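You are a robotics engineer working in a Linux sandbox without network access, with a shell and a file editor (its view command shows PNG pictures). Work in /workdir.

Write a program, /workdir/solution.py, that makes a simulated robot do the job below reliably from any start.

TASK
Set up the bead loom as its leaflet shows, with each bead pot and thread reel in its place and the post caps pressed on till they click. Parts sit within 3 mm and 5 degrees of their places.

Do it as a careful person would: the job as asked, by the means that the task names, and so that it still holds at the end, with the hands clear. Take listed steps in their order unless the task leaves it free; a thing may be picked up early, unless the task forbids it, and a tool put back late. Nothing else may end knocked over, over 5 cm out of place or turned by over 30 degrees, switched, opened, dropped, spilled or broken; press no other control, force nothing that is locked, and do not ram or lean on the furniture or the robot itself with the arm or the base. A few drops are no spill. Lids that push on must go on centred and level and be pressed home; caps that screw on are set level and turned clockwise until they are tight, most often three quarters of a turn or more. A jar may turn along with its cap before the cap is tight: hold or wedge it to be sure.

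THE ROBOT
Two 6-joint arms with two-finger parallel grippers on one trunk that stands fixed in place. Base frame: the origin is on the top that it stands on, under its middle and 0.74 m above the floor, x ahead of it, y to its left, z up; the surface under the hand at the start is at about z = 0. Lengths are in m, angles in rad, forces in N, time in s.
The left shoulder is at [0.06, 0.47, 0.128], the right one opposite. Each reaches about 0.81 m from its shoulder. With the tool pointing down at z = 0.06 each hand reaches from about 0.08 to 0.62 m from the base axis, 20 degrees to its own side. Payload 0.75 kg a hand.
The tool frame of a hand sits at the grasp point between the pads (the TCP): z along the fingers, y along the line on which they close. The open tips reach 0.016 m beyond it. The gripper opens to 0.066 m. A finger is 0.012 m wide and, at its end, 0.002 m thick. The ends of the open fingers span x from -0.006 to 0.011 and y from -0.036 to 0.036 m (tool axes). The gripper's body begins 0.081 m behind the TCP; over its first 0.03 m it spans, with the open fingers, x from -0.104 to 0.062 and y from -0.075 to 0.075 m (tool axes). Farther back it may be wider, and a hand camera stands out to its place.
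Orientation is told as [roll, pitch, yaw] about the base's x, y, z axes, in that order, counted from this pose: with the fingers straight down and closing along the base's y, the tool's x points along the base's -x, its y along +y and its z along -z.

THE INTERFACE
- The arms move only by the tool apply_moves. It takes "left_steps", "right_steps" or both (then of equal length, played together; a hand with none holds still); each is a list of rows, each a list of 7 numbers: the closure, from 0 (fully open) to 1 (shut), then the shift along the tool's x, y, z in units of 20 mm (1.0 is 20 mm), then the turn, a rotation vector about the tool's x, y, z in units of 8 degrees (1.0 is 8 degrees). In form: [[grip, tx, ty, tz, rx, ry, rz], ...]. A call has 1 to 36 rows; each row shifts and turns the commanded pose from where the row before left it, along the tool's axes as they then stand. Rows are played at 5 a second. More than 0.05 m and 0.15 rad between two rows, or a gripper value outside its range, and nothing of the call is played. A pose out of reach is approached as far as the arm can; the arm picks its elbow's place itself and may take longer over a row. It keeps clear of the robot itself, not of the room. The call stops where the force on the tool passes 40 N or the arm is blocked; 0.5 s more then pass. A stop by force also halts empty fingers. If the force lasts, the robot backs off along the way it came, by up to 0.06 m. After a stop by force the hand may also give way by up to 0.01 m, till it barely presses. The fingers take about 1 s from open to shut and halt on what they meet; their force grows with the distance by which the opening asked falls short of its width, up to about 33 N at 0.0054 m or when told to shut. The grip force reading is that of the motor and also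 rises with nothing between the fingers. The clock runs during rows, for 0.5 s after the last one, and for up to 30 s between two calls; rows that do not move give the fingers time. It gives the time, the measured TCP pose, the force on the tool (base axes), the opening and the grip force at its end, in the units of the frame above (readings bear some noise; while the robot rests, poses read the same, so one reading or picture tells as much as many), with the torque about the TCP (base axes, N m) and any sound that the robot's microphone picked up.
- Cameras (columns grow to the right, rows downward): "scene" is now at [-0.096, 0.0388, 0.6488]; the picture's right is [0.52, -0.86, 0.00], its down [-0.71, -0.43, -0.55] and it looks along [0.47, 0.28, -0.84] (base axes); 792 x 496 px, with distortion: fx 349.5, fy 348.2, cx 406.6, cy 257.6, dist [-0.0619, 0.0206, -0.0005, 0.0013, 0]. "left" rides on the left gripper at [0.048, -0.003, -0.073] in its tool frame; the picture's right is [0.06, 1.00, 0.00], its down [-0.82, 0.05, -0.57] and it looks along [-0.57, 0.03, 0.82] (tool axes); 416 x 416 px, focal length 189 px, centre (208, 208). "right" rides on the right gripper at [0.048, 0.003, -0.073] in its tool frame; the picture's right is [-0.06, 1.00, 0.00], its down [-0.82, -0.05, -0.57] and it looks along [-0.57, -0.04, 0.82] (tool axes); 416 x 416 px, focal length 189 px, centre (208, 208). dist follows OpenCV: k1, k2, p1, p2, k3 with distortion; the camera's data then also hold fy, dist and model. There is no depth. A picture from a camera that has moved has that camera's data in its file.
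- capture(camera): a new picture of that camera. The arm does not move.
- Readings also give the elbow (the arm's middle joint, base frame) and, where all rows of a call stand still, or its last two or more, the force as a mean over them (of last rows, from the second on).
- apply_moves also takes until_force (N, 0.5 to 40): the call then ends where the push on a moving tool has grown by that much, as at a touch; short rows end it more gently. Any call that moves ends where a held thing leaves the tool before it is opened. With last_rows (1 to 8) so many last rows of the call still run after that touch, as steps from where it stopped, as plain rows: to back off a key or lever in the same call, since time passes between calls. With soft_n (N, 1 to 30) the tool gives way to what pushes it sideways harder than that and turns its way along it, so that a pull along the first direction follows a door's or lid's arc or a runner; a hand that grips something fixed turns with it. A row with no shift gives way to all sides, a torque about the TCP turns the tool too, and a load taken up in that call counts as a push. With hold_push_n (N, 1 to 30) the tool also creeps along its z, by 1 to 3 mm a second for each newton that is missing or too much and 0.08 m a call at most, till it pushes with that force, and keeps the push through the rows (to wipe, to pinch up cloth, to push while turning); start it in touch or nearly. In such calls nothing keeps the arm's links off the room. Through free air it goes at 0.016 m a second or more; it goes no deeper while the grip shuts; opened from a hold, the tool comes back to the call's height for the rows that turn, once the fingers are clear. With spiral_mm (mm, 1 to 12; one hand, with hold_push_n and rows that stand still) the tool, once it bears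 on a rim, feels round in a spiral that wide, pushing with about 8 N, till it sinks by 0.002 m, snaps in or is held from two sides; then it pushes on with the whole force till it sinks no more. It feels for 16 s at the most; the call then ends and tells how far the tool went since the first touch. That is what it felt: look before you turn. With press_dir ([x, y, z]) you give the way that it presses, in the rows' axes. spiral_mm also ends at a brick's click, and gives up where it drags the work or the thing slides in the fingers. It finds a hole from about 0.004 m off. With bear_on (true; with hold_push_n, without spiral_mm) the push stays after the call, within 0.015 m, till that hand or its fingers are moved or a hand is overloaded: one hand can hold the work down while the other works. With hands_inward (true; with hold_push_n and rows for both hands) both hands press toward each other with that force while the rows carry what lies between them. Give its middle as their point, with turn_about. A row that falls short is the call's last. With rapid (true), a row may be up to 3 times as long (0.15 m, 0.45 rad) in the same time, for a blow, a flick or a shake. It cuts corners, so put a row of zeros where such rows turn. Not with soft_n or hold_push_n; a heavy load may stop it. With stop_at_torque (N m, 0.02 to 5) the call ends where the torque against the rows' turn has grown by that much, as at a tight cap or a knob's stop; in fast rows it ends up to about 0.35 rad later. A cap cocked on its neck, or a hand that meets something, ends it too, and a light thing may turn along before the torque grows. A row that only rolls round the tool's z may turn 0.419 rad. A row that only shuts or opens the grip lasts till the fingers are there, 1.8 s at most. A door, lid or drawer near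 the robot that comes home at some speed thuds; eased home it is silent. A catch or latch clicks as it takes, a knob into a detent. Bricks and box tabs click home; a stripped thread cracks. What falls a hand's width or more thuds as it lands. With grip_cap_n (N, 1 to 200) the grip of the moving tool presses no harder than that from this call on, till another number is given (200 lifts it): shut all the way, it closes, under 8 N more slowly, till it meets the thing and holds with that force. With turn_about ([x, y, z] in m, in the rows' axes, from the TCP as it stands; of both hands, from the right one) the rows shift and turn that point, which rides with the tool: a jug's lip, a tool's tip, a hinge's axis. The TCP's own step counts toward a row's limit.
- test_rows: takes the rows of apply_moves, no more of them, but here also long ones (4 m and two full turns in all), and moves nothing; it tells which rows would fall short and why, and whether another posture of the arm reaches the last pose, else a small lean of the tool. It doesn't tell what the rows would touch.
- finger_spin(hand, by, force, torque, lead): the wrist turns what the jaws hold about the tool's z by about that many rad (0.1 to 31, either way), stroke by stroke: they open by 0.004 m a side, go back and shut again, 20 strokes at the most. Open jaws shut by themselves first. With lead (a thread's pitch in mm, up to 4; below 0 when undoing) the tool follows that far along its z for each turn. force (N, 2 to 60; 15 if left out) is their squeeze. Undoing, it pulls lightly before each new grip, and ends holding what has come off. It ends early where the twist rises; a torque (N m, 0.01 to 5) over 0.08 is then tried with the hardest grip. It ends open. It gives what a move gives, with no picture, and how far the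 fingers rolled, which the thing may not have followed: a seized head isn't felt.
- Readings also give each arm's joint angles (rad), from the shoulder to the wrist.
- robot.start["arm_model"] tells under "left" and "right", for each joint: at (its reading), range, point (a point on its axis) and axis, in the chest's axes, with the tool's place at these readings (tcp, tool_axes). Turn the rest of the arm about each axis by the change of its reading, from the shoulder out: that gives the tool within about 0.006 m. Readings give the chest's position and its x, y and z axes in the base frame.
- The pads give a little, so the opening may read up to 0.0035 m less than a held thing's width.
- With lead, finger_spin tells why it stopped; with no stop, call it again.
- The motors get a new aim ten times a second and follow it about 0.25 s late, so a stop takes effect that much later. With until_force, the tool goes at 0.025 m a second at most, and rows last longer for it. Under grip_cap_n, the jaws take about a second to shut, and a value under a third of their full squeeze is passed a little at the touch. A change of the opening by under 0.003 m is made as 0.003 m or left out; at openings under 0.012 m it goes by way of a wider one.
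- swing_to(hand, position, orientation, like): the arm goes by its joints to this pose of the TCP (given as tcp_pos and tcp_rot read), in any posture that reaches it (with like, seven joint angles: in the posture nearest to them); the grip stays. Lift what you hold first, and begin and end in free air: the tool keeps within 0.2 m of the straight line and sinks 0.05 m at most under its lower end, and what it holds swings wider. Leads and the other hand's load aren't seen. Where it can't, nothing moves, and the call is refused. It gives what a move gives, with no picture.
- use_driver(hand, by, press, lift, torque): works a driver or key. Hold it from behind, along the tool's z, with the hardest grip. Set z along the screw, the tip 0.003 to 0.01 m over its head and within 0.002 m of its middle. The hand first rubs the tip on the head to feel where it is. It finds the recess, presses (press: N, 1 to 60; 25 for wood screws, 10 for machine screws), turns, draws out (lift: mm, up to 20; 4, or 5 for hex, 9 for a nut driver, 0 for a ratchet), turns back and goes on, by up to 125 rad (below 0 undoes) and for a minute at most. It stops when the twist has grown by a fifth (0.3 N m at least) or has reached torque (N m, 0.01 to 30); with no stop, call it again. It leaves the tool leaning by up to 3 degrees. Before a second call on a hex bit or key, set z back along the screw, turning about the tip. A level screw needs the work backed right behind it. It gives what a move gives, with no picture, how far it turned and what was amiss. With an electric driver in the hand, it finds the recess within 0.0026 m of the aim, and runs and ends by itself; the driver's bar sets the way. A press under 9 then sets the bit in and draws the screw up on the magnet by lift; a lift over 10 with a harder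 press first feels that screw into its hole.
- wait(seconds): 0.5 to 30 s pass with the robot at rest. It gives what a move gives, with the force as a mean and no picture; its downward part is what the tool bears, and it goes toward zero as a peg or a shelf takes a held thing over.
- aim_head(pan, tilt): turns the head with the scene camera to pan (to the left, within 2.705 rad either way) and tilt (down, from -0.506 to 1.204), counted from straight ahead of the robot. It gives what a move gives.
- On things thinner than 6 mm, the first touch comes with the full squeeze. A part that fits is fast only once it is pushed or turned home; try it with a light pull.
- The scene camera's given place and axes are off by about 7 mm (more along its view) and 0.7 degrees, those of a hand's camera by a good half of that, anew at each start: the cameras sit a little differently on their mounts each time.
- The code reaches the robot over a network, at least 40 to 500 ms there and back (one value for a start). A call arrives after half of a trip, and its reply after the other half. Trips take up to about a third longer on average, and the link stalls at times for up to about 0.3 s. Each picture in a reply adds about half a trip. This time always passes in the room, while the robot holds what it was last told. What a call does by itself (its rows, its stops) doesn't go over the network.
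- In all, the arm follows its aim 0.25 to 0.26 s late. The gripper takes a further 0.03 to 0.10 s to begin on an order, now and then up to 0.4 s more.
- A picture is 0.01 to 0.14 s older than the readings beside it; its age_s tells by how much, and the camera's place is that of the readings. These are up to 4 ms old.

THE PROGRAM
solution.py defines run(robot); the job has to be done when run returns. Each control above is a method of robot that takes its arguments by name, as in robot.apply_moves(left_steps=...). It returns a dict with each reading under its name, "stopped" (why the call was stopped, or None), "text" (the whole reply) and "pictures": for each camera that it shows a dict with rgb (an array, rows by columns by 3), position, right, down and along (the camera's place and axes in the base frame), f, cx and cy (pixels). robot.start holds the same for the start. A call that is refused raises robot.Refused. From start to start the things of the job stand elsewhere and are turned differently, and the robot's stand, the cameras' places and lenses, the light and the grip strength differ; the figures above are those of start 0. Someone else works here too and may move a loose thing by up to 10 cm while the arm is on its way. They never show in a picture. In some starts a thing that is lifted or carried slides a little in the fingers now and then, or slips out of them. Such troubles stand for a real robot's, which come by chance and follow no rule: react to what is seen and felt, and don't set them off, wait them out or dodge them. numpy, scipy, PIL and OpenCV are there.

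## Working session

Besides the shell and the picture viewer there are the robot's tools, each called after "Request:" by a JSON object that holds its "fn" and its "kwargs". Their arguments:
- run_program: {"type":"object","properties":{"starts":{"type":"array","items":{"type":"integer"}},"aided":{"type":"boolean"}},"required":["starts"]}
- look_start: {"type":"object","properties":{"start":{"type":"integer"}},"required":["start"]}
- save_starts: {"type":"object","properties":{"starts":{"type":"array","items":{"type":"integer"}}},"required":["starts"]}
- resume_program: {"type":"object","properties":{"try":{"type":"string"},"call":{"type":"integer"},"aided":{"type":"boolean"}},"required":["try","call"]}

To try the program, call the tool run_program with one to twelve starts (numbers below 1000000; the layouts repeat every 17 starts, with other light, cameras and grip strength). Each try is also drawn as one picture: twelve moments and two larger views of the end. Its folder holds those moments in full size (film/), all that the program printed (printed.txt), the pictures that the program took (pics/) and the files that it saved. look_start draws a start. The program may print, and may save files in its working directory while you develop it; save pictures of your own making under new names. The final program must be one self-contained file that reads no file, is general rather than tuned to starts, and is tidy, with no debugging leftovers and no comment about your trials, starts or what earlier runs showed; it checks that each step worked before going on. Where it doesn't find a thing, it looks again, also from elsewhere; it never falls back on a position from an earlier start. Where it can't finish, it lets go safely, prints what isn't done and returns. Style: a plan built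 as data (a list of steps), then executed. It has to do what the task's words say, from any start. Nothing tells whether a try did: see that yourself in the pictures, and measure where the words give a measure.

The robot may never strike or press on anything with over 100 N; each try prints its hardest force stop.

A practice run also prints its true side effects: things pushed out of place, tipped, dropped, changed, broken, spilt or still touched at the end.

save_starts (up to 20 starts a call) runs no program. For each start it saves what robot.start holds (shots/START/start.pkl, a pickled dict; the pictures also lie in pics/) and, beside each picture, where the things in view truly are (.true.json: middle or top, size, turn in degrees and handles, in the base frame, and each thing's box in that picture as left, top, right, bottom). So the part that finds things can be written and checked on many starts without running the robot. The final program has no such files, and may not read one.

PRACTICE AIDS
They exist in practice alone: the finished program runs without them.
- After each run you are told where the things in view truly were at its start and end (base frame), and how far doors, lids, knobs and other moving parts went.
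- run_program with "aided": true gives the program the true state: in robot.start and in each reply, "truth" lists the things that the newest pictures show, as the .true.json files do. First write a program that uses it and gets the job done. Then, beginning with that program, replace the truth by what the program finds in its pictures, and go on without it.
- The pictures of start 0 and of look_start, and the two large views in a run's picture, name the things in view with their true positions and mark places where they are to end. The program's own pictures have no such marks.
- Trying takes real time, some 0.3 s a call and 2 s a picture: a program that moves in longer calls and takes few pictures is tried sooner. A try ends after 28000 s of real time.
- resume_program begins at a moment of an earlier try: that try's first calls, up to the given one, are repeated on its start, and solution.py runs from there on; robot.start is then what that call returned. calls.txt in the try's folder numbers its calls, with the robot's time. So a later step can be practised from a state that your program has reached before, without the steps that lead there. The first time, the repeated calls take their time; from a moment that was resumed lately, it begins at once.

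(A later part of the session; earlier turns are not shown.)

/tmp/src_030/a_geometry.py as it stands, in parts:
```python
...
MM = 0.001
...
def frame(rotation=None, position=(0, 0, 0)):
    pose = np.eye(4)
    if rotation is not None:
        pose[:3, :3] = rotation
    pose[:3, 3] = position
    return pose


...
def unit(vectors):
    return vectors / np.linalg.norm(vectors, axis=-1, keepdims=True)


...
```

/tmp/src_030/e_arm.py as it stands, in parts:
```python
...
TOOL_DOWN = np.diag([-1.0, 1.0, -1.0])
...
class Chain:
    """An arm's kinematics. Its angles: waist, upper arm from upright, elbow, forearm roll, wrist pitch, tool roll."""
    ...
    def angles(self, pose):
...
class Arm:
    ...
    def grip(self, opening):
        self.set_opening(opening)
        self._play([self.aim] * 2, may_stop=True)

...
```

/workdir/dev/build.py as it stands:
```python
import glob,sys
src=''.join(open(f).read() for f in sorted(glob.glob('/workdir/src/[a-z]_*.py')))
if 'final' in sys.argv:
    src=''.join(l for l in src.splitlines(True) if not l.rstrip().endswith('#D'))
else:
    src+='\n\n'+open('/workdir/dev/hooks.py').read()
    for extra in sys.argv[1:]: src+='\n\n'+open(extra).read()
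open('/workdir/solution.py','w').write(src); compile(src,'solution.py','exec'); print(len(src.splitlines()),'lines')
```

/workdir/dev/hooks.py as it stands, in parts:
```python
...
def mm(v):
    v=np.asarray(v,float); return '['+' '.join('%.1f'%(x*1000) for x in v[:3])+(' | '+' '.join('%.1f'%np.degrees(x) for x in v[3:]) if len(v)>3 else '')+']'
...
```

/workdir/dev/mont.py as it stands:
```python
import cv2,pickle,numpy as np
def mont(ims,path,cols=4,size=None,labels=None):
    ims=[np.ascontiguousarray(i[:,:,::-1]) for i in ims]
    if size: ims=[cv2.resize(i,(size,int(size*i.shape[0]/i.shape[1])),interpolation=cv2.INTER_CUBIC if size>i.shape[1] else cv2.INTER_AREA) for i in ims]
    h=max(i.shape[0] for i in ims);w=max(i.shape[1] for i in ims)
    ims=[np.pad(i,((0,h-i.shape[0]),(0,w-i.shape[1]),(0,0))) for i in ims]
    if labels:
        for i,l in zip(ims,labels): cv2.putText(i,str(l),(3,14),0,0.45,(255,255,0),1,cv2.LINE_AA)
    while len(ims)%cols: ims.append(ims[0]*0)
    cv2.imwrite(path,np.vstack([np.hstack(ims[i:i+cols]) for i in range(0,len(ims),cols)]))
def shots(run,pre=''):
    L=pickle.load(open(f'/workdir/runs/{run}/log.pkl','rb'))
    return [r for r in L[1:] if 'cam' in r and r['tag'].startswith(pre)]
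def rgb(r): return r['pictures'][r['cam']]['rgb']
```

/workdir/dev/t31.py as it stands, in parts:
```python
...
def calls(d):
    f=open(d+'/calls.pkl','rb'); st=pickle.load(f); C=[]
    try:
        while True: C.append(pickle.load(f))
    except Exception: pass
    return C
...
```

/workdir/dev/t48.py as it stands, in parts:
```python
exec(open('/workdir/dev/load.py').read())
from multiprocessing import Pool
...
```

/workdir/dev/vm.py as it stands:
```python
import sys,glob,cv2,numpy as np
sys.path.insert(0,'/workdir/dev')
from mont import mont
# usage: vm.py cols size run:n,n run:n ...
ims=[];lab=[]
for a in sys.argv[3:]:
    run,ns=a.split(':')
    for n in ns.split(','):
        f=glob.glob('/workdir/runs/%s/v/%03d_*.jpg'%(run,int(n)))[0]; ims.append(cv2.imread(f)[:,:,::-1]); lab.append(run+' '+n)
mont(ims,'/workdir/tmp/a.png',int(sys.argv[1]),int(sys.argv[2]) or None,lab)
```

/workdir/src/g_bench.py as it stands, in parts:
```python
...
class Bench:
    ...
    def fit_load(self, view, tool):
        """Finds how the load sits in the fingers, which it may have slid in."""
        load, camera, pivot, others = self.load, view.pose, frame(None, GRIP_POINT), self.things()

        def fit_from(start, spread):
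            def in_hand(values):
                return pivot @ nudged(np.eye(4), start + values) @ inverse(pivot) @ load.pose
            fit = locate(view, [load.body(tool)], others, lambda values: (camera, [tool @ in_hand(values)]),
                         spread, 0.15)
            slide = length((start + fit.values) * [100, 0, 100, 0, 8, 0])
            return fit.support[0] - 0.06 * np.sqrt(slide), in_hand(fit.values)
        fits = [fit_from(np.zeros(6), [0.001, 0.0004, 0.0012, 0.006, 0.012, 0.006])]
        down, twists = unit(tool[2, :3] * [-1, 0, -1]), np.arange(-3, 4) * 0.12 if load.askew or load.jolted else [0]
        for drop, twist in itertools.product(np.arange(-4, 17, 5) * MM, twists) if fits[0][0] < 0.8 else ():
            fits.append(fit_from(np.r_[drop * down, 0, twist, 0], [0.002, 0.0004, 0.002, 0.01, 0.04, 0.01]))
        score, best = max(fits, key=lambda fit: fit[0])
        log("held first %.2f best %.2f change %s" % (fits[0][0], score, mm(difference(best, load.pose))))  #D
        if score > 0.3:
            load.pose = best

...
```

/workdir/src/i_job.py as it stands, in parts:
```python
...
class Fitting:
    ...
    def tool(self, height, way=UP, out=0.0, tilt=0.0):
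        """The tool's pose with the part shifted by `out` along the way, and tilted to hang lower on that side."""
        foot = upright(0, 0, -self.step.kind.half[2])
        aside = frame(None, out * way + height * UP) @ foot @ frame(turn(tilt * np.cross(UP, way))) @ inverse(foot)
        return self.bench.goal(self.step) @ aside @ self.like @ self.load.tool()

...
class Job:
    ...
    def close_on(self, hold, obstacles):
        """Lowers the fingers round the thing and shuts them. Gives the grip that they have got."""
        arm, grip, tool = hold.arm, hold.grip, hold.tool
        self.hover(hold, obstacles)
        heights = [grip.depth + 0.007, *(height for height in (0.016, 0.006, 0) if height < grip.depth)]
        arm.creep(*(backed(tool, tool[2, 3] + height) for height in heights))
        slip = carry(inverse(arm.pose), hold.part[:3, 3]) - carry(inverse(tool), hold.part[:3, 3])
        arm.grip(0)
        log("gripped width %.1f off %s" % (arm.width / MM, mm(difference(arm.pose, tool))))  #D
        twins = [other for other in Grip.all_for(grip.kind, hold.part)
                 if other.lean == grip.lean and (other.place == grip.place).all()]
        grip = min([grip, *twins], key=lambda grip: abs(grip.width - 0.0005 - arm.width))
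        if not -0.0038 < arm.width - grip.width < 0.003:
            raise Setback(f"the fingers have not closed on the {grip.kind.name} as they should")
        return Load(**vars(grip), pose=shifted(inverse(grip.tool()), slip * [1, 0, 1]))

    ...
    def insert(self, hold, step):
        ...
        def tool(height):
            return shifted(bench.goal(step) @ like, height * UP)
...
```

```bash
cd /workdir; cat > /tmp/e2.py <<'E'
import sys; sys.path.insert(0,'/workdir/dev'); from ed import *
sub(I,"if not -0.0038 < arm.width - grip.width < 0.003:","if not -min(0.0045, grip.width / 2) < arm.width - grip.width < 0.003:")
sub(G,'''        down, twists = unit(tool[2, :3] * [-1, 0, -1]), np.arange(-3, 4) * 0.12 if load.askew or load.jolted else [0]
        for drop, twist in itertools.product(np.arange(-4, 17, 5) * MM, twists) if fits[0][0] < 0.8 else ():
''','''        down, twists = unit(tool[2, :3] * [-1, 0, -1]), np.arange(-3, 4) * 0.12 if load.askew or load.jolted else [0]
        drops = np.arange(-14 if load.askew else -4, 17, 5) * MM
        for drop, twist in itertools.product(drops, twists) if fits[0][0] < 0.8 else ():
''')
E
grep -h "gripped width" runs/02[1-9]*/log.txt runs/030*/log.txt | awk '{print int($5)}' | sort -n | uniq -c | tr '\n' ';'; echo; grep -h "SETBACK" runs/02[4-9]*/log.txt runs/030*/log.txt | cut -d' ' -f3- | sed 's/^ *c[0-9]* //' | cut -c1-90 | sort | uniq -c | sort -rn | head -30; grep -c "left the tool\|slipped out" runs/02[1479]*/log.txt runs/030*/log.txt | grep -v ":0"
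```

```text
     20 0;      1 5;      3 6;      3 11;      1 16;    116 19;     28 20;    333 21;      1 24;     40 25;      1 26;    135 27;      2 28;     70 29;    241 33;    181 34;      2 59;
     14 SETBACK the left hand has come down on something
     12 SETBACK no comb is in sight
     11 SETBACK no post is in sight
      7 SETBACK the fingers have not closed on the white pot as they should
      7 SETBACK the fingers have not closed on the red pot as they should
      5 SETBACK the loom is not where it was
      3 SETBACK the fingers have not closed on the blue pot as they should
      2 SETBACK the left arm stopped: stopped in row 7 (left hand): the held thing left the tool; 
      2 SETBACK the left arm stopped: stopped in row 6 (left hand): the held thing left the tool; 
      2 SETBACK the fingers have not closed on the comb as they should
      2 SETBACK the fingers have not closed on the cap as they should
      1 SETBACK the roller is not where it was
      1 SETBACK the post is not where it was
      1 SETBACK the left arm stopped: stopped in row 5 (left hand): the held thing left the tool; 
      1 SETBACK the fingers have not closed on the post as they should
      1 SETBACK the fingers have not closed on the black reel as they should
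      1 SETBACK the comb is not where it was
      1 SETBACK the cap has not clicked
      1 SETBACK the blue pot is not where it was
      1 80 c37 SETBACK the red pot is not where it was
      1 64 c30 SETBACK the loom is not where it was
      1 61 c24 SETBACK the red pot is not where it was
      1 60 c27 SETBACK the red pot is not where it was
runs/021_start43/log.txt:2
runs/027_start79/log.txt:2
runs/030_start111/log.txt:6
runs/030_start114/log.txt:2
```

```bash
cd /workdir; python3 /tmp/e2.py; python3 dev/build.py; rm -rf /tmp/src_033; cp -r src /tmp/src_033; grep -h "SETBACK" runs/029*/log.txt runs/030_start1{08,09,10,12,13,14,15}/log.txt | cut -c1-120
```

```text
2594 lines
  60 c27 SETBACK the red pot is not where it was
  80 c37 SETBACK the red pot is not where it was
 121 c77 SETBACK the blue pot is not where it was
 408 c231 SETBACK no comb is in sight
  64 c30 SETBACK the loom is not where it was
 371 c194 SETBACK the left arm stopped: stopped in row 7 (left hand): the held thing left the tool; the commanded pose i
```

Request:
{"fn": "run_program", "kwargs": {"starts": [116,117,118,119,120,121,122,123]}}

```text
start 116: the program ran to its end; ended at 988 s after 598 calls; force stops 0; side effects: none; picture: runs/033_start116/film.png
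truly, at the start (base frame, m): loom base middle [0.29, 0.15, 0.024], turned -90.0 degrees; slotted post middle [0.178, 0.137, 0.032], turned 65.0 degrees; slotted post middle [0.329, 0.412, 0.032], turned 152.0 degrees; slotted post middle [0.148, 0.343, 0.032], turned -154.0 degrees; slotted post middle [0.443, 0.196, 0.032], turned -174.0 degrees; warp roller middle [0.389, 0.239, 0.012], turned -2.0 degrees; warp comb middle [0.042, 0.236, 0.03], turned 66.0 degrees; warp roller middle [0.401, -0.02, 0.012], turned -176.0 degrees; warp comb middle [0.397, 0.491, 0.03], turned 135.0 degrees; red bead pot middle [0.066, 0.093, 0.014], turned 115.0 degrees; white bead pot middle [0.409, -0.141, 0.014], turned -156.0 degrees; blue bead pot middle [0.322, -0.178, 0.014], turned 22.0 degrees; black thread reel middle [0.456, -0.031, 0.019], turned -170.0 degrees; yellow thread reel middle [0.44, 0.267, 0.019], turned 66.0 degrees; post cap middle [0.133, 0.067, 0.008], turned -94.0 degrees; post cap middle [0.233, -0.112, 0.008], turned -55.0 degrees
truly, at the end (base frame, m): loom base middle [0.285, 0.153, 0.024], turned -90.0 degrees; slotted post middle [0.239, 0.008, 0.051], turned 89.0 degrees; slotted post middle [0.24, 0.298, 0.051], turned 90.0 degrees; slotted post middle [0.331, 0.008, 0.051], turned -90.0 degrees; slotted post middle [0.332, 0.298, 0.051], turned 90.0 degrees; warp roller middle [0.288, 0.298, 0.061], turned 90.0 degrees; warp comb middle [0.285, 0.051, 0.049], turned 90.0 degrees; warp roller middle [0.285, 0.008, 0.061], turned -90.0 degrees; warp comb middle [0.286, 0.255, 0.049], turned 90.0 degrees; red bead pot middle [0.26, 0.21, 0.033], turned 165.0 degrees; white bead pot middle [0.259, 0.154, 0.033], turned -14.0 degrees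; blue bead pot middle [0.259, 0.098, 0.033], turned -140.0 degrees; black thread reel middle [0.322, 0.188, 0.038], turned 118.0 degrees; yellow thread reel middle [0.321, 0.118, 0.038], turned 12.0 degrees; post cap middle [0.24, 0.298, 0.083], turned 90.0 degrees; post cap middle [0.332, 0.298, 0.083], turned -90.0 degrees
The loom is set up.

start 117: the program ran to its end; ended at 980 s after 545 calls; force stops 0; side effects: none; picture: runs/033_start117/film.png
truly, at the start (base frame, m): loom base middle [0.27, 0.13, 0.024], turned -90.0 degrees; slotted post middle [0.47, 0.376, 0.032], turned -115.0 degrees; slotted post middle [0.07, 0.318, 0.032], turned 47.0 degrees; slotted post middle [0.134, 0.185, 0.032], turned 67.0 degrees; slotted post middle [0.127, 0.302, 0.032], turned 50.0 degrees; warp roller middle [0.448, 0.176, 0.012], turned -7.0 degrees; warp comb middle [0.368, 0.459, 0.03], turned 117.0 degrees; warp roller middle [0.367, -0.02, 0.012], turned 2.0 degrees; warp comb middle [0.248, 0.527, 0.03], turned -35.0 degrees; red bead pot middle [0.361, -0.157, 0.014], turned -81.0 degrees; white bead pot middle [0.471, -0.199, 0.014], turned -155.0 degrees; blue bead pot middle [0.43, -0.117, 0.014], turned 162.0 degrees; black thread reel middle [0.132, 0.008, 0.019], turned 56.0 degrees; yellow thread reel middle [0.425, 0.296, 0.019], turned 95.0 degrees; post cap middle [0.462, -0.033, 0.008], turned -97.0 degrees; post cap middle [0.239, -0.213, 0.008], turned -36.0 degrees
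truly, at the end (base frame, m): loom base middle [0.267, 0.13, 0.024], turned -90.0 degrees; slotted post middle [0.221, 0.274, 0.051], turned 90.0 degrees; slotted post middle [0.313, -0.016, 0.051], turned -90.0 degrees; slotted post middle [0.313, 0.274, 0.051], turned -90.0 degrees; slotted post middle [0.221, -0.016, 0.051], turned 90.0 degrees; warp roller middle [0.268, 0.274, 0.061], turned 90.0 degrees; warp comb middle [0.267, 0.231, 0.049], turned 90.0 degrees; warp roller middle [0.267, -0.016, 0.061], turned -90.0 degrees; warp comb middle [0.267, 0.028, 0.049], turned -90.0 degrees; red bead pot middle [0.241, 0.185, 0.033], turned 46.0 degrees; white bead pot middle [0.241, 0.13, 0.033], turned -11.0 degrees; blue bead pot middle [0.241, 0.074, 0.033], turned -125.0 degrees; black thread reel middle [0.303, 0.164, 0.038], turned 163.0 degrees; yellow thread reel middle [0.303, 0.095, 0.038], turned 43.0 degrees; post cap middle [0.221, 0.274, 0.083], turned -90.0 degrees; post cap middle [0.313, -0.016, 0.083], turned 90.0 degrees
The loom is set up.

start 118: the program ran to its end; ended at 1015 s after 604 calls; force stops 0; side effects: none; picture: runs/033_start118/film.png
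truly, at the start (base frame, m): loom base middle [0.272, 0.103, 0.024], turned -87.0 degrees; slotted post middle [0.148, 0.198, 0.032], turned 98.0 degrees; slotted post middle [0.096, 0.306, 0.032], turned -8.0 degrees; slotted post middle [0.424, 0.18, 0.032], turned 123.0 degrees; slotted post middle [0.385, 0.397, 0.032], turned -83.0 degrees; warp roller middle [0.376, 0.225, 0.012], turned 0.0 degrees; warp comb middle [0.339, 0.347, 0.03], turned -87.0 degrees; warp roller middle [0.385, 0.035, 0.012], turned 0.0 degrees; warp comb middle [0.219, 0.381, 0.03], turned -71.0 degrees; red bead pot middle [0.434, 0.065, 0.014], turned 173.0 degrees; white bead pot middle [0.266, -0.148, 0.014], turned -108.0 degrees; blue bead pot middle [0.153, -0.076, 0.014], turned 58.0 degrees; black thread reel middle [0.323, -0.167, 0.019], turned -171.0 degrees; yellow thread reel middle [0.408, -0.125, 0.019], turned 5.0 degrees; post cap middle [0.545, -0.109, 0.008], turned -127.0 degrees; post cap middle [0.083, -0.103, 0.008], turned 86.0 degrees
truly, at the end (base frame, m): loom base middle [0.271, 0.1, 0.024], turned -87.0 degrees; slotted post middle [0.233, -0.047, 0.051], turned 93.0 degrees; slotted post middle [0.325, -0.042, 0.051], turned 93.0 degrees; slotted post middle [0.218, 0.242, 0.051], turned 93.0 degrees; slotted post middle [0.31, 0.247, 0.051], turned -87.0 degrees; warp roller middle [0.265, 0.245, 0.061], turned 93.0 degrees; warp comb middle [0.266, 0.202, 0.049], turned -87.0 degrees; warp roller middle [0.279, -0.044, 0.061], turned 93.0 degrees; warp comb middle [0.276, -0.002, 0.049], turned -87.0 degrees; red bead pot middle [0.243, 0.155, 0.033], turned 123.0 degrees; white bead pot middle [0.245, 0.099, 0.033], turned 94.0 degrees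; blue bead pot middle [0.248, 0.044, 0.033], turned 24.0 degrees; black thread reel middle [0.305, 0.137, 0.038], turned -114.0 degrees; yellow thread reel middle [0.309, 0.067, 0.038], turned 44.0 degrees; post cap middle [0.218, 0.242, 0.083], turned -87.0 degrees; post cap middle [0.31, 0.247, 0.083], turned -87.0 degrees
The loom is set up.

start 119: the program ran to its end; ended at 874 s after 573 calls; force stops 0; side effects: none; picture: runs/033_start119/film.png
truly, at the start (base frame, m): loom base middle [0.169, 0.245, 0.024], turned 0.0 degrees; slotted post middle [0.383, 0.522, 0.032], turned -20.0 degrees; slotted post middle [0.257, 0.52, 0.032], turned 60.0 degrees; slotted post middle [0.294, 0.09, 0.032], turned 66.0 degrees; slotted post middle [0.208, 0.453, 0.032], turned -132.0 degrees; warp roller middle [0.126, 0.092, 0.012], turned -93.0 degrees; warp comb middle [0.308, 0.365, 0.03], turned -73.0 degrees; warp roller middle [0.401, 0.105, 0.012], turned -157.0 degrees; warp comb middle [0.317, 0.492, 0.03], turned -167.0 degrees; red bead pot middle [0.436, -0.01, 0.014], turned -68.0 degrees; white bead pot middle [0.398, 0.241, 0.014], turned -177.0 degrees; blue bead pot middle [0.111, -0.014, 0.014], turned 67.0 degrees; black thread reel middle [0.304, -0.164, 0.019], turned 146.0 degrees; yellow thread reel middle [0.527, 0.388, 0.019], turned -54.0 degrees; post cap middle [0.312, 0.016, 0.008], turned 2.0 degrees; post cap middle [0.196, -0.027, 0.008], turned -73.0 degrees
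truly, at the end (base frame, m): loom base middle [0.228, 0.29, 0.024], turned 29.0 degrees; slotted post middle [0.123, 0.179, 0.051], turned 29.0 degrees; slotted post middle [0.377, 0.319, 0.051], turned 29.0 degrees; slotted post middle [0.079, 0.259, 0.051], turned 29.0 degrees; slotted post middle [0.333, 0.4, 0.051], turned -151.0 degrees; warp roller middle [0.355, 0.361, 0.061], turned -151.0 degrees; warp comb middle [0.317, 0.339, 0.049], turned -151.0 degrees; warp roller middle [0.101, 0.219, 0.061], turned -151.0 degrees; warp comb middle [0.138, 0.24, 0.049], turned -151.0 degrees; red bead pot middle [0.191, 0.24, 0.033], turned -165.0 degrees; white bead pot middle [0.24, 0.267, 0.033], turned -149.0 degrees; blue bead pot middle [0.289, 0.294, 0.033], turned 60.0 degrees; black thread reel middle [0.18, 0.305, 0.038], turned 103.0 degrees; yellow thread reel middle [0.241, 0.338, 0.038], turned 154.0 degrees; post cap middle [0.123, 0.179, 0.083], turned -150.0 degrees; post cap middle [0.377, 0.319, 0.083], turned -151.0 degrees
The loom is set up.

start 120: the program ran to its end; ended at 895 s after 569 calls; force stops 0; side effects: none; picture: runs/033_start120/film.png
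truly, at the start (base frame, m): loom base middle [0.283, 0.154, 0.024], turned -87.0 degrees; slotted post middle [0.095, 0.113, 0.032], turned -53.0 degrees; slotted post middle [0.446, 0.441, 0.032], turned -76.0 degrees; slotted post middle [0.162, 0.311, 0.032], turned 126.0 degrees; slotted post middle [0.106, 0.187, 0.032], turned 67.0 degrees; warp roller middle [0.213, 0.423, 0.012], turned 147.0 degrees; warp comb middle [0.047, 0.309, 0.03], turned 22.0 degrees; warp roller middle [0.428, 0.198, 0.012], turned -14.0 degrees; warp comb middle [0.355, 0.448, 0.03], turned 102.0 degrees; red bead pot middle [0.09, 0.028, 0.014], turned 88.0 degrees; white bead pot middle [0.202, -0.079, 0.014], turned -126.0 degrees; blue bead pot middle [0.252, -0.197, 0.014], turned -71.0 degrees; black thread reel middle [0.499, -0.15, 0.019], turned 144.0 degrees; yellow thread reel middle [0.332, -0.071, 0.019], turned -176.0 degrees; post cap middle [0.405, -0.053, 0.008], turned 24.0 degrees; post cap middle [0.418, -0.11, 0.008], turned 80.0 degrees
truly, at the end (base frame, m): loom base middle [0.283, 0.154, 0.024], turned -87.0 degrees; slotted post middle [0.231, 0.297, 0.051], turned 93.0 degrees; slotted post middle [0.323, 0.301, 0.051], turned -87.0 degrees; slotted post middle [0.336, 0.012, 0.051], turned -87.0 degrees; slotted post middle [0.244, 0.007, 0.051], turned 92.0 degrees; warp roller middle [0.291, 0.009, 0.061], turned 93.0 degrees; warp comb middle [0.288, 0.052, 0.049], turned 93.0 degrees; warp roller middle [0.277, 0.299, 0.061], turned 93.0 degrees; warp comb middle [0.278, 0.256, 0.049], turned 92.0 degrees; red bead pot middle [0.255, 0.209, 0.033], turned 105.0 degrees; white bead pot middle [0.258, 0.153, 0.033], turned 128.0 degrees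; blue bead pot middle [0.26, 0.098, 0.033], turned 166.0 degrees; black thread reel middle [0.318, 0.191, 0.038], turned 165.0 degrees; yellow thread reel middle [0.32, 0.121, 0.038], turned -156.0 degrees; post cap middle [0.244, 0.007, 0.083], turned -87.0 degrees; post cap middle [0.323, 0.301, 0.083], turned -87.0 degrees
The loom is set up.

start 121: the program ran to its end; ended at 1083 s after 577 calls; force stops 0; side effects: none; picture: runs/033_start121/film.png
truly, at the start (base frame, m): loom base middle [0.264, 0.112, 0.024], turned -83.0 degrees; slotted post middle [0.276, 0.323, 0.032], turned -76.0 degrees; slotted post middle [0.13, 0.213, 0.032], turned -144.0 degrees; slotted post middle [0.439, 0.26, 0.032], turned -41.0 degrees; slotted post middle [0.092, 0.037, 0.032], turned -18.0 degrees; warp roller middle [0.391, 0.21, 0.012], turned -3.0 degrees; warp comb middle [0.439, 0.332, 0.03], turned -100.0 degrees; warp roller middle [0.382, -0.033, 0.012], turned 2.0 degrees; warp comb middle [0.042, 0.311, 0.03], turned -174.0 degrees; red bead pot middle [0.297, -0.107, 0.014], turned 33.0 degrees; white bead pot middle [0.439, -0.067, 0.014], turned 97.0 degrees; blue bead pot middle [0.109, -0.184, 0.014], turned -4.0 degrees; black thread reel middle [0.412, -0.147, 0.019], turned 46.0 degrees; yellow thread reel middle [0.443, 0.05, 0.019], turned 78.0 degrees; post cap middle [0.187, -0.155, 0.008], turned -175.0 degrees; post cap middle [0.203, -0.208, 0.008], turned 68.0 degrees
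truly, at the end (base frame, m): loom base middle [0.264, 0.11, 0.024], turned -83.0 degrees; slotted post middle [0.291, 0.26, 0.051], turned -83.0 degrees; slotted post middle [0.2, 0.248, 0.051], turned 97.0 degrees; slotted post middle [0.237, -0.039, 0.051], turned -83.0 degrees; slotted post middle [0.328, -0.027, 0.051], turned -83.0 degrees; warp roller middle [0.245, 0.254, 0.061], turned 98.0 degrees; warp comb middle [0.251, 0.211, 0.049], turned -83.0 degrees; warp roller middle [0.283, -0.033, 0.061], turned -82.0 degrees; warp comb middle [0.277, 0.009, 0.049], turned -82.0 degrees; red bead pot middle [0.232, 0.163, 0.033], turned -122.0 degrees; white bead pot middle [0.238, 0.107, 0.033], turned 156.0 degrees; blue bead pot middle [0.245, 0.051, 0.033], turned -55.0 degrees; black thread reel middle [0.295, 0.149, 0.038], turned -127.0 degrees; yellow thread reel middle [0.304, 0.08, 0.038], turned 68.0 degrees; post cap middle [0.291, 0.26, 0.083], turned 97.0 degrees; post cap middle [0.237, -0.039, 0.083], turned -83.0 degrees
The loom is set up.

start 122: the program ran to its end; ended at 835 s after 455 calls; force stops 0; side effects: none; picture: runs/033_start122/film.png
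truly, at the start (base frame, m): loom base middle [0.263, 0.211, 0.024], turned -92.0 degrees; slotted post middle [0.282, 0.492, 0.032], turned 41.0 degrees; slotted post middle [0.37, 0.466, 0.032], turned 2.0 degrees; slotted post middle [0.493, 0.5, 0.032], turned 103.0 degrees; slotted post middle [0.113, 0.201, 0.032], turned 131.0 degrees; warp roller middle [0.387, 0.269, 0.012], turned -3.0 degrees; warp comb middle [0.105, 0.297, 0.03], turned 159.0 degrees; warp roller middle [0.374, 0.077, 0.012], turned -6.0 degrees; warp comb middle [0.441, 0.32, 0.03], turned 11.0 degrees; red bead pot middle [0.211, -0.041, 0.014], turned 34.0 degrees; white bead pot middle [0.375, -0.062, 0.014], turned -3.0 degrees; blue bead pot middle [0.432, -0.076, 0.014], turned 87.0 degrees; black thread reel middle [0.43, 0.131, 0.019], turned -133.0 degrees; yellow thread reel middle [0.374, 0.395, 0.019], turned -70.0 degrees; post cap middle [0.44, 0.06, 0.008], turned 15.0 degrees; post cap middle [0.13, -0.055, 0.008], turned -84.0 degrees
truly, at the end (base frame, m): loom base middle [0.263, 0.211, 0.024], turned -92.0 degrees; slotted post middle [0.314, 0.354, 0.051], turned -92.0 degrees; slotted post middle [0.222, 0.358, 0.051], turned -92.0 degrees; slotted post middle [0.212, 0.068, 0.051], turned -93.0 degrees; slotted post middle [0.304, 0.064, 0.051], turned -92.0 degrees; warp roller middle [0.268, 0.356, 0.061], turned 88.0 degrees; warp comb middle [0.259, 0.109, 0.049], turned -92.0 degrees; warp roller middle [0.259, 0.066, 0.061], turned -92.0 degrees; warp comb middle [0.267, 0.313, 0.049], turned 88.0 degrees; red bead pot middle [0.239, 0.267, 0.033], turned -40.0 degrees; white bead pot middle [0.237, 0.213, 0.033], turned -22.0 degrees; blue bead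 pot middle [0.235, 0.156, 0.033], turned 69.0 degrees; black thread reel middle [0.3, 0.245, 0.038], turned -136.0 degrees; yellow thread reel middle [0.298, 0.175, 0.038], turned -126.0 degrees; post cap middle [0.222, 0.358, 0.084], turned 88.0 degrees; post cap middle [0.315, 0.355, 0.084], turned -92.0 degrees
The loom is set up.

start 123: the program ran to its end; ended at 861 s after 544 calls; force stops 0; side effects: none; picture: runs/033_start123/film.png
truly, at the start (base frame, m): loom base middle [0.258, 0.096, 0.024], turned -87.0 degrees; slotted post middle [0.456, 0.058, 0.032], turned -163.0 degrees; slotted post middle [0.081, 0.136, 0.032], turned -5.0 degrees; slotted post middle [0.413, 0.162, 0.032], turned -74.0 degrees; slotted post middle [0.149, 0.292, 0.032], turned -169.0 degrees; warp roller middle [0.431, 0.398, 0.012], turned -6.0 degrees; warp comb middle [0.05, 0.263, 0.03], turned 4.0 degrees; warp roller middle [0.553, -0.226, 0.012], turned 163.0 degrees; warp comb middle [0.322, 0.371, 0.03], turned 163.0 degrees; red bead pot middle [0.207, -0.241, 0.014], turned -91.0 degrees; white bead pot middle [0.288, -0.148, 0.014], turned 93.0 degrees; blue bead pot middle [0.385, 0.037, 0.014], turned -90.0 degrees; black thread reel middle [0.435, -0.047, 0.019], turned -3.0 degrees; yellow thread reel middle [0.441, 0.213, 0.019], turned 31.0 degrees; post cap middle [0.436, -0.132, 0.008], turned 87.0 degrees; post cap middle [0.107, -0.248, 0.008], turned -48.0 degrees
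truly, at the end (base frame, m): loom base middle [0.257, 0.099, 0.024], turned -87.0 degrees; slotted post middle [0.295, 0.246, 0.051], turned -87.0 degrees; slotted post middle [0.219, -0.048, 0.051], turned 93.0 degrees; slotted post middle [0.203, 0.241, 0.051], turned -86.0 degrees; slotted post middle [0.311, -0.043, 0.051], turned -87.0 degrees; warp roller middle [0.248, 0.243, 0.061], turned 93.0 degrees; warp comb middle [0.263, -0.003, 0.049], turned 93.0 degrees; warp roller middle [0.266, -0.046, 0.061], turned 93.0 degrees; warp comb middle [0.252, 0.201, 0.049], turned -87.0 degrees; red bead pot middle [0.229, 0.154, 0.033], turned 109.0 degrees; white bead pot middle [0.231, 0.097, 0.033], turned -48.0 degrees; blue bead pot middle [0.234, 0.041, 0.033], turned 22.0 degrees; black thread reel middle [0.291, 0.135, 0.038], turned 0.0 degrees; yellow thread reel middle [0.295, 0.065, 0.038], turned 35.0 degrees; post cap middle [0.203, 0.241, 0.083], turned 93.0 degrees; post cap middle [0.219, -0.048, 0.083], turned -87.0 degrees
The loom is set up.
```

```bash
cd /workdir; ls runs/033_start116; for d in runs/033_*; do echo "$d snaps $(grep -c snap $d/log.txt) $(tail -1 $d/log.txt)"; grep -h "SETBACK\|way out\|ASKEW\|DRAG\|CRASH\|leant\|not seen while" $d/log.txt | cut -c1-150; done; echo; grep -h "_check" runs/033*/log.txt | awk '{for(i=1;i<=NF;i++) if($i=="support") s=$(i+1); if (s<0.56) print}' | cut -c1-130
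```

```text
calls.pkl
calls.txt
cp
film
film.png
log.txt
pics
printed.txt
solution.py
v
runs/033_start116 snaps 8  987 c598 END done 17 clicked 4 cpu 81
 615 c369 SETBACK the left arm stopped: stopped in row 1 (left hand): the held thing left the tool; the commanded pose is now the measured one
runs/033_start117 snaps 8  979 c545 END done 17 clicked 4 cpu 70
runs/033_start118 snaps 7 1014 c604 END done 17 clicked 4 cpu 84
 841 c500 SETBACK the right hand has come down on something
 857 c509 SETBACK the right hand has come down on something
 873 c517 SETBACK the right hand has come down on something
 888 c526 SETBACK the right hand has come down on something
runs/033_start119 snaps 8  873 c573 END done 17 clicked 4 cpu 59
 269 c170 == comb at -102, 0 mm DRAG left [315.6 192.6 25.1] [70.0 121.2 0.0]
 316 c194 way out [6.0 10.4 0.0]
 352 c218 way out [6.0 10.4 0.0]
runs/033_start120 snaps 8  895 c569 END done 17 clicked 4 cpu 82
 352 c230 SETBACK the fingers have not closed on the comb as they should
 377 c244 way out [-12.0 0.0 0.0]
runs/033_start121 snaps 8 1082 c577 END done 17 clicked 4 cpu 92
 432 c228 way out [6.0 -10.4 0.0]
runs/033_start122 snaps 5  834 c455 END done 17 clicked 4 cpu 51
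runs/033_start123 snaps 8  861 c544 END done 17 clicked 4 cpu 66

 593 c366 083_check roller at 145, 0 mm support 0.49 off [0.1 -0.3 0.4 | 0.0 0.1 -0.8] 
```

```bash
cd /workdir; awk '$1>=810 && $1<=925' runs/033_start118/log.txt | cut -c1-190; echo; awk '$1>=330 && $1<=380' runs/033_start120/log.txt | cut -c1-190; grep -B12 "way out" runs/033_start119/log.txt runs/033_start121/log.txt | grep "==\|way out" | cut -c1-200
```

```text
 810 c476 !! apply_moves  {'heard': 'snap'}
 810 c476 pressed 16 [0.1 0.3 0.2 | -0.3 -0.6 -0.1] [-2.8, 3.5, 14.0] ['snap'] 
 812 c478 == cap at 145, -46 mm   final right from [341.4 -223.7 8.0] width 30 place [0.0 0.0 2.5] tilt 0>0 lean 24 roll 0.00 cost 49.1 2.2 0.0 cpu 75
 818 c482 102_spot merit 0.89 support 0.99 moved [-1.8 -1.2 1.1 | 0.0 -0.0 -1.3] 
 821 c485 103_spot merit 0.67 support 0.88 moved [-0.4 0.9 2.7 | -0.0 -0.0 0.5] 
 823 c486 == cap at 145, -46 mm   final right from [339.2 -224.1 11.8] width 30 place [0.0 0.0 2.5] tilt 0>0 lean 0 roll 0.00 cost 38.8 1.4 0.0 cpu 75
 826 c488 104_spot merit 0.89 support 0.99 moved [-0.7 -1.6 0.2 | -0.0 0.0 0.1] 
 829 c491 105_spot merit 0.89 support 0.99 moved [-0.1 0.2 -1.4 | -0.0 0.0 -0.3] 
 830 c492   creep [-0.1 0.7 1.3 | -0.1 -0.0 0.2] bias [0.0 0.0 0.0 | 0.0 0.0 0.0]
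 832 c493   creep [-0.2 1.1 1.1 | 0.0 -0.1 0.1] bias [0.1 -0.6 -1.1 | 0.0 0.0 -0.1]
 833 c494   creep [0.7 1.6 3.3 | 0.1 -0.3 -0.1] bias [0.2 -1.5 -1.9 | 0.0 0.1 -0.2]
 834 c495 gripped width 28.7 off [1.5 1.9 3.0 | 0.3 -0.5 -0.1]
 836 c496 -- put final cost 0.7
 838 c498 held first 0.72 best 0.73 change [-0.3 0.0 0.9 | 0.0 -0.0 -0.0]
 838 c498 106_loom seen 0.8209791213502584 [np.float64(0.82)] ; 
 841 c500   creep [0.0 0.9 13.6 | 1.0 -0.8 -0.2] bias [0.0 0.0 0.0 | 0.0 0.0 0.0]
 841 c500 SETBACK the right hand has come down on something
 847 c505 107_survey missing [] leaflets 2 merits cap:0.73 cpu 77
 847 c505 -- put final cost 0.8
 853 c507 held first 0.76 best 0.76 change [0.1 -0.0 -0.1 | 0.0 -0.0 -0.0]
 853 c507 108_loom seen 0.7391690942032222 [np.float64(0.74)] ; 
 857 c509   creep [0.2 -1.0 7.2 | 0.8 -0.4 0.0] bias [0.0 0.0 0.0 | 0.0 0.0 0.0]
 857 c509 SETBACK the right hand has come down on something
 865 c513 109_survey missing [] leaflets 2 merits cap:0.74 cpu 77
 865 c513 -- put final cost 2.6
 869 c515 held first 0.70 best 0.70 change [-0.2 0.0 0.0 | 0.0 -0.0 0.0]
 869 c515 110_loom seen 0.824945376359527 [np.float64(0.82)] ; 
 873 c517   creep [-0.4 1.1 14.6 | 1.1 -0.9 -0.1] bias [0.0 0.0 0.0 | 0.0 0.0 0.0]
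 873 c517 SETBACK the right hand has come down on something
 878 c522 111_survey missing [] leaflets 2 merits cap:0.76 cpu 78
 878 c522 -- put final cost 2.8
 885 c524 held first 0.68 best 0.68 change [0.0 -0.0 -0.1 | 0.0 -0.0 -0.0]
 885 c524 112_loom seen 0.7288272461064249 [np.float64(0.73)] ; 
 888 c526   creep [-1.1 -1.1 7.1 | 0.3 -0.4 -0.2] bias [0.0 0.0 0.0 | 0.0 0.0 0.0]
 888 c526 SETBACK the right hand has come down on something
 897 c530 113_survey missing [] leaflets 2 merits cap:0.75 cpu 79
 897 c530 -- put RELAY at [190.0 -125.0 8.0] cost 0.5
 901 c532 held first 0.99 best 0.99 change [-0.3 -0.0 0.1 | 0.0 0.0 0.0]
 901 c532 114_held  
 905 c534   creep [-1.1 -0.4 1.8 | -0.1 0.0 -0.4] bias [0.0 0.0 0.0 | 0.0 0.0 0.0]
 906 c535   creep [-0.2 0.1 -0.2 | -0.3 0.1 -0.0] bias [0.9 0.4 -1.4 | 0.1 -0.0 0.3]
 908 c537 stood [0.4 0.2 1.4 | 0.3 -0.1 0.3]
 912 c539 == cap at 145, -46 mm   final right from [190.4 -124.7 8.0] width 34 place [0.0 0.0 2.5] tilt 0>0 lean -12 roll 0.00 cost 0.4 0.8 0.0 cpu 80
 916 c542 115_spot merit 0.91 support 1.00 moved [0.2 -0.3 1.1 | -0.0 -0.0 0.1] 
 919 c545 116_spot merit 0.90 support 0.99 moved [-0.3 -0.3 0.2 | -0.0 -0.0 0.2] 
 921 c546   creep [1.4 -3.0 0.1 | -0.3 -0.2 -0.2] bias [0.0 0.0 0.0 | 0.0 0.0 0.0]
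 922 c547   creep [-0.3 0.0 1.1 | 0.1 -0.2 0.1] bias [-1.1 2.4 -0.1 | 0.3 0.1 0.1]
 924 c548   creep [-1.4 0.8 -0.2 | 0.0 0.2 0.1] bias [-0.9 2.4 -1.0 | 0.2 0.3 0.1]
 925 c549 gripped width 33.3 off [-2.3 1.3 -0.4 | 0.1 0.3 0.2]

 331 c214   creep [-0.8 -0.0 0.0 | -0.2 -0.3 0.4] bias [0.5 -2.2 -0.8 | -0.4 -0.5 0.3]
 332 c215   creep [-0.7 -0.3 0.3 | 0.1 -0.0 -0.1] bias [1.1 -2.1 -0.8 | -0.2 -0.3 0.0]
 332 c215 at entry [-0.7 -0.3 13.5 | 0.1 -0.0 -0.1] 
 333 c216 entered [-0.4 -0.3 5.5 | 0.0 -0.1 -0.2]  [-0.3, -0.9, 2.0]
 335 c217 entered [-0.6 -0.3 -0.0 | -0.1 -0.1 -0.3]  [0.6, -0.2, 6.8]
 338 c219 let go 
 338 c220 045_loom seen 0.7569985986283634 [np.float64(0.76)] 
 338 c220 046_check comb at -102, 0 mm support 0.81 off [-0.3 -0.0 0.2 | -0.1 0.4 -0.3] 
 338 c220 == comb at 102, 0 mm   final left from [42.8 309.2 30.0] width 22 place [36.0 0.0 7.0] tilt 0>0 lean 12 roll -0.44 cost 8.9 1.8 0.0 cpu 28
 341 c222 047_spot merit 0.82 support 0.88 moved [-0.4 0.7 -0.7 | 0.0 -0.0 -0.4] 
 344 c225 048_spot merit 0.69 support 0.78 moved [0.3 0.1 0.1 | 0.0 -0.0 0.2] 
 346 c226   creep [0.8 3.0 1.6 | 0.2 -0.1 -0.2] bias [0.0 0.0 0.0 | 0.0 0.0 0.0]
 348 c227   creep [0.1 0.2 0.8 | 0.2 -0.0 -0.2] bias [-0.6 -2.4 -1.3 | -0.2 0.1 0.1]
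 350 c228   creep [-0.4 0.4 -0.2 | 0.0 0.3 -0.1] bias [-0.7 -2.6 -1.9 | -0.3 0.1 0.3]
 351 c229   creep [0.8 -0.0 0.2 | 0.1 0.1 -0.1] bias [-0.4 -2.9 -1.8 | -0.4 -0.1 0.4]
 352 c230 gripped width 26.6 off [0.9 0.3 0.3 | 0.2 -0.1 -0.0]
 352 c230 SETBACK the fingers have not closed on the comb as they should
 358 c234 049_survey missing [] leaflets 3 merits post:0.81 post:0.78 comb:0.76 post:0.62 cpu 32
 358 c234 == comb at 102, 0 mm   final left from [37.7 307.5 30.0] width 22 place [36.0 0.0 7.0] tilt 0>0 lean 12 roll -0.44 cost 11.0 1.8 0.0 cpu 33
 366 c236 050_spot merit 0.82 support 0.91 moved [-0.1 0.5 -0.9 | 0.0 -0.0 0.1] 
 369 c239 051_spot merit 0.70 support 0.80 moved [0.0 0.2 0.4 | 0.0 -0.0 0.1] 
 371 c240   creep [0.1 2.2 1.9 | 0.3 0.2 -0.2] bias [0.0 0.0 0.0 | 0.0 0.0 0.0]
 373 c241   creep [-1.2 0.2 -0.4 | 0.3 0.0 -0.2] bias [-0.1 -1.8 -1.6 | -0.2 -0.2 0.2]
 374 c242   creep [0.5 -0.1 -0.5 | -0.3 -0.0 -0.2] bias [0.9 -1.9 -1.2 | -0.5 -0.2 0.3]
 375 c243   creep [-0.0 0.2 0.1 | -0.2 -0.1 0.1] bias [0.5 -1.8 -0.8 | -0.3 -0.1 0.5]
 377 c244 gripped width 21.0 off [-1.1 -0.2 -0.6 | -0.1 -0.0 0.3]
 377 c244 way out [-12.0 0.0 0.0]
 379 c245 -- put final cost 1.8
runs/033_start119/log.txt- 298 c184 == comb at -102, 0 mm   final left from [320.7 491.8 30.0] width 22 place [0.0 0.0 7.0] tilt 0>0 lean 0 roll 0.00 cost 0.1 0.7 0.0 cpu 29
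runs/033_start119/log.txt: 316 c194 way out [6.0 10.4 0.0]
runs/033_start119/log.txt- 336 c208 == comb at 102, 0 mm   final left from [301.6 414.1 30.0] width 22 place [0.0 0.0 7.0] tilt 0>0 lean 0 roll 0.00 cost 0.2 0.0 0.0 cpu 31
runs/033_start119/log.txt: 352 c218 way out [6.0 10.4 0.0]
runs/033_start121/log.txt- 400 c211 == comb at 102, 0 mm   final left from [44.3 311.6 30.0] width 22 place [0.0 0.0 7.0] tilt 0>0 lean -24 roll 0.44 cost 8.7 1.5 0.0 cpu 29
runs/033_start121/log.txt- 413 c218 == comb at 102, 0 mm   final left from [43.5 312.6 29.5] width 22 place [0.0 0.0 7.0] tilt 0>0 lean 24 roll -0.44 cost 8.4 1.8 0.0 cpu 29
runs/033_start121/log.txt: 432 c228 way out [6.0 -10.4 0.0]
```

```bash
cd /workdir; python3 dev/vm.py 3 520 033_start118:105,106,108,110,112,107
```

```text
(no output)
```

View /workdir/tmp/a.png

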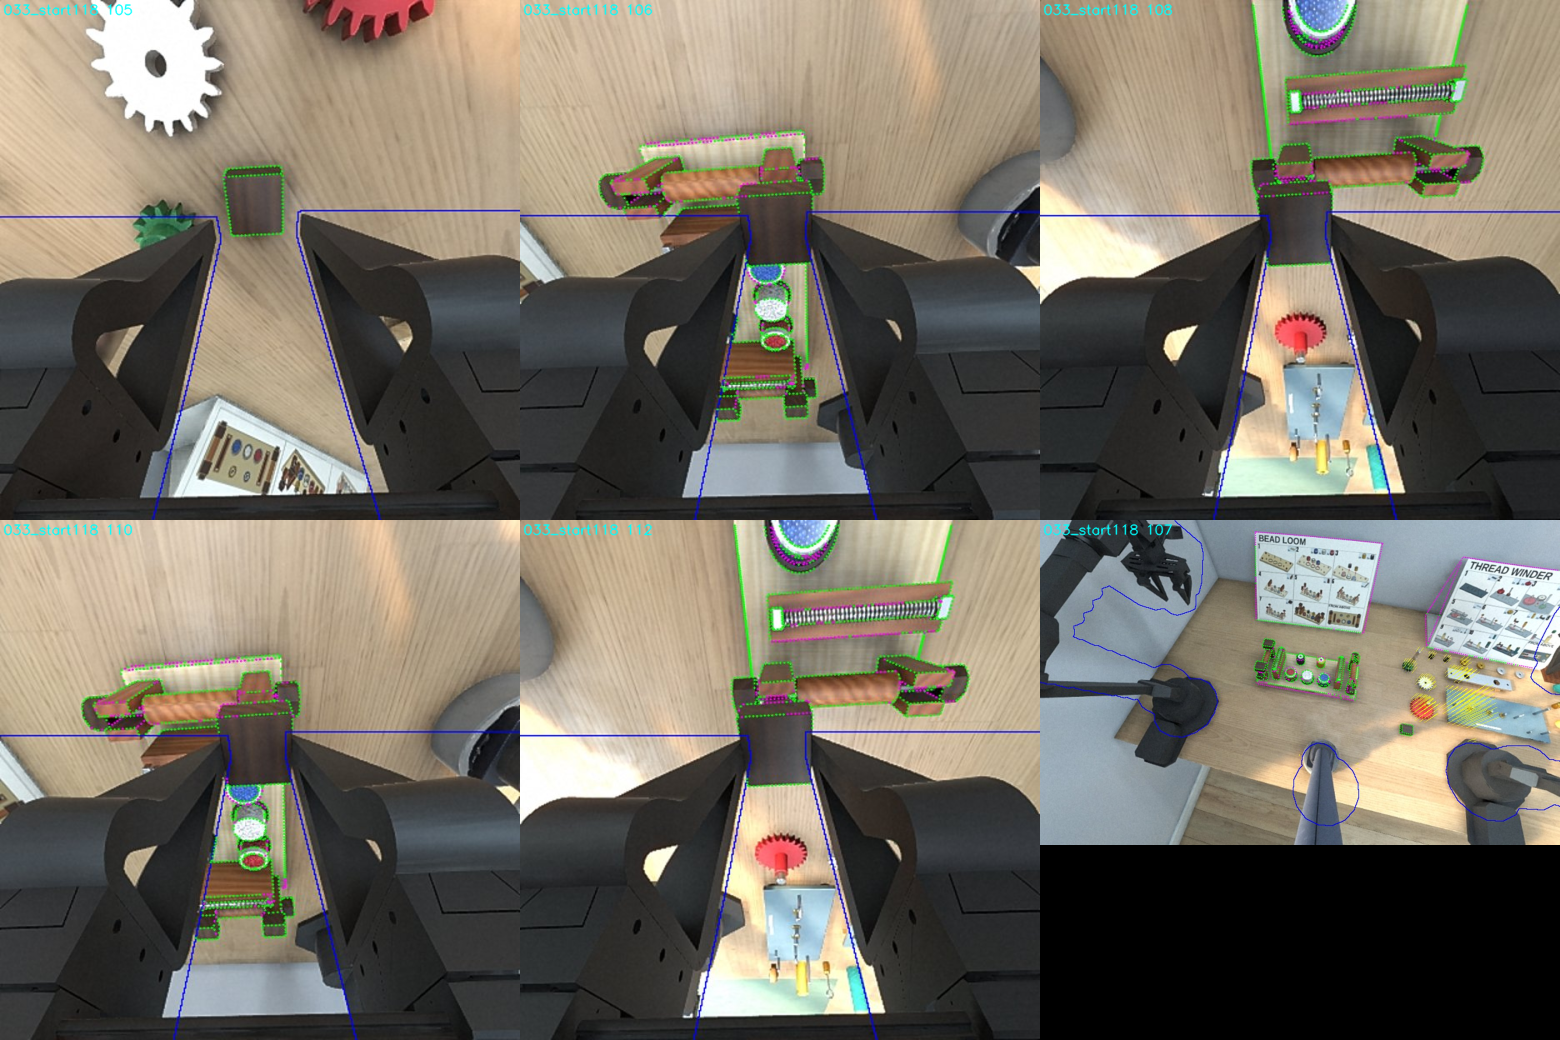

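```bash
cd /workdir; cat > /tmp/q2.py <<'E'
import sys; sys.path.insert(0,'/workdir/dev')
exec(open('/workdir/dev/load.py').read())
f=open('/workdir/runs/033_start118/calls.pkl','rb'); start=pickle.load(f); C=[None]
while True:
    try: C.append(pickle.load(f))
    except EOFError: break
ch=Chain(start,'right')
for n in [497,499,500,501,508,509,510,516,517,525,526,552,553,554,555]:
    name,k,r,aims=C[n]
    if name!='apply_moves': print(n,name); continue
    R=frame(Rotation.from_euler('xyz',r['right_tcp_rot']).as_matrix()@TOOL_DOWN,r['right_tcp_pos'])
    print(n,len(k['right_steps']),mm(R[:3,3]),'aim',mm(aims[1][:3,3]),'q',ch.angles(R).round(3),'q-aim',((ch.angles(R)-ch.angles(aims[1]))*1000).round(),r['right_contact_force'])
E
python3 /tmp/q2.py
```

```text
497 6 [240.0 -50.3 147.6] aim [238.9 -47.4 154.7] q [ 1.17  0.58  1.12 -0.01  1.49 -0.46] q-aim [-4.  7. 13. -1. -3.  5.] [-4.3, -9.7, -2.6]
499 5 [255.0 -28.2 144.0] aim [255.9 -29.1 153.2] q [ 1.12  0.98  0.48  0.09  2.04 -0.5 ] q-aim [ 5. 20. -2. -6.  1.  5.] [2.4, 8.4, 4.1]
500 4 [256.4 -27.4 135.7] aim [256.1 -28.8 141.1] q [ 1.12  0.98  0.51  0.09  2.   -0.5 ] q-aim [  2.  24. -23.  -3.  14.   6.] [2.1, 5.0, 3.5]
501 2 [256.4 -27.5 135.5] aim [256.1 -28.8 141.1] q [ 1.12  0.98  0.51  0.09  2.   -0.5 ] q-aim [  2.  23. -21.  -3.  12.   6.] [1.8, 5.1, 3.8]
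508 5 [256.0 -38.8 143.4] aim [256.1 -37.6 150.7] q [1.11 0.93 0.57 0.09 2.   2.63] q-aim [ 0. 12.  7. -3.  1. -1.] [-0.7, -1.8, 0.3]
509 4 [256.7 -37.7 131.3] aim [256.2 -37.4 142.6] q [1.11 0.93 0.62 0.09 1.95 2.62] q-aim [-1. 20.  7. -1. -5. -2.] [3.6, 8.6, 3.1]
510 2 [256.7 -37.8 131.1] aim [256.2 -37.4 142.6] q [1.11 0.93 0.62 0.09 1.96 2.62] q-aim [-0. 21.  5. -2. -3. -2.] [3.4, 8.2, 2.0]
516 5 [254.9 -29.0 146.3] aim [255.4 -29.1 153.1] q [ 1.12  0.98  0.48  0.09  2.04 -0.5 ] q-aim [ 4. 19. -7. -7.  8.  4.] [-0.9, -2.5, -0.4]
517 4 [255.5 -27.2 136.7] aim [255.6 -28.8 141.1] q [ 1.12  0.97  0.52  0.09  2.   -0.5 ] q-aim [  3.  22. -23.  -4.  13.   6.] [1.8, 6.0, 4.3]
525 5 [255.7 -37.5 144.6] aim [256.1 -37.6 150.8] q [1.11 0.94 0.56 0.09 2.01 2.63] q-aim [ 2. 17. -6. -4.  7.  2.] [-1.8, -0.7, -0.5]
526 4 [255.5 -37.7 131.4] aim [256.3 -37.3 142.7] q [1.11 0.93 0.61 0.09 1.96 2.63] q-aim [ 2. 23.  2. -2.  3.  6.] [4.1, 9.5, 3.3]
552 capture
553 6 [217.0 -74.5 124.3] aim [216.4 -74.3 128.2] q [ 1.16  0.35  1.55  0.08  1.06 -2.12] q-aim [-1. 10. -2. -2.  2.  3.] [1.3, 2.6, 3.2]
554 4 [216.0 -75.3 116.3] aim [216.3 -74.2 116.2] q [ 1.16  0.35  1.57  0.08  1.03 -2.12] q-aim [ 1. -1.  0. -3.  6.  7.] [0.0, 1.8, 3.6]
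555 capture
```

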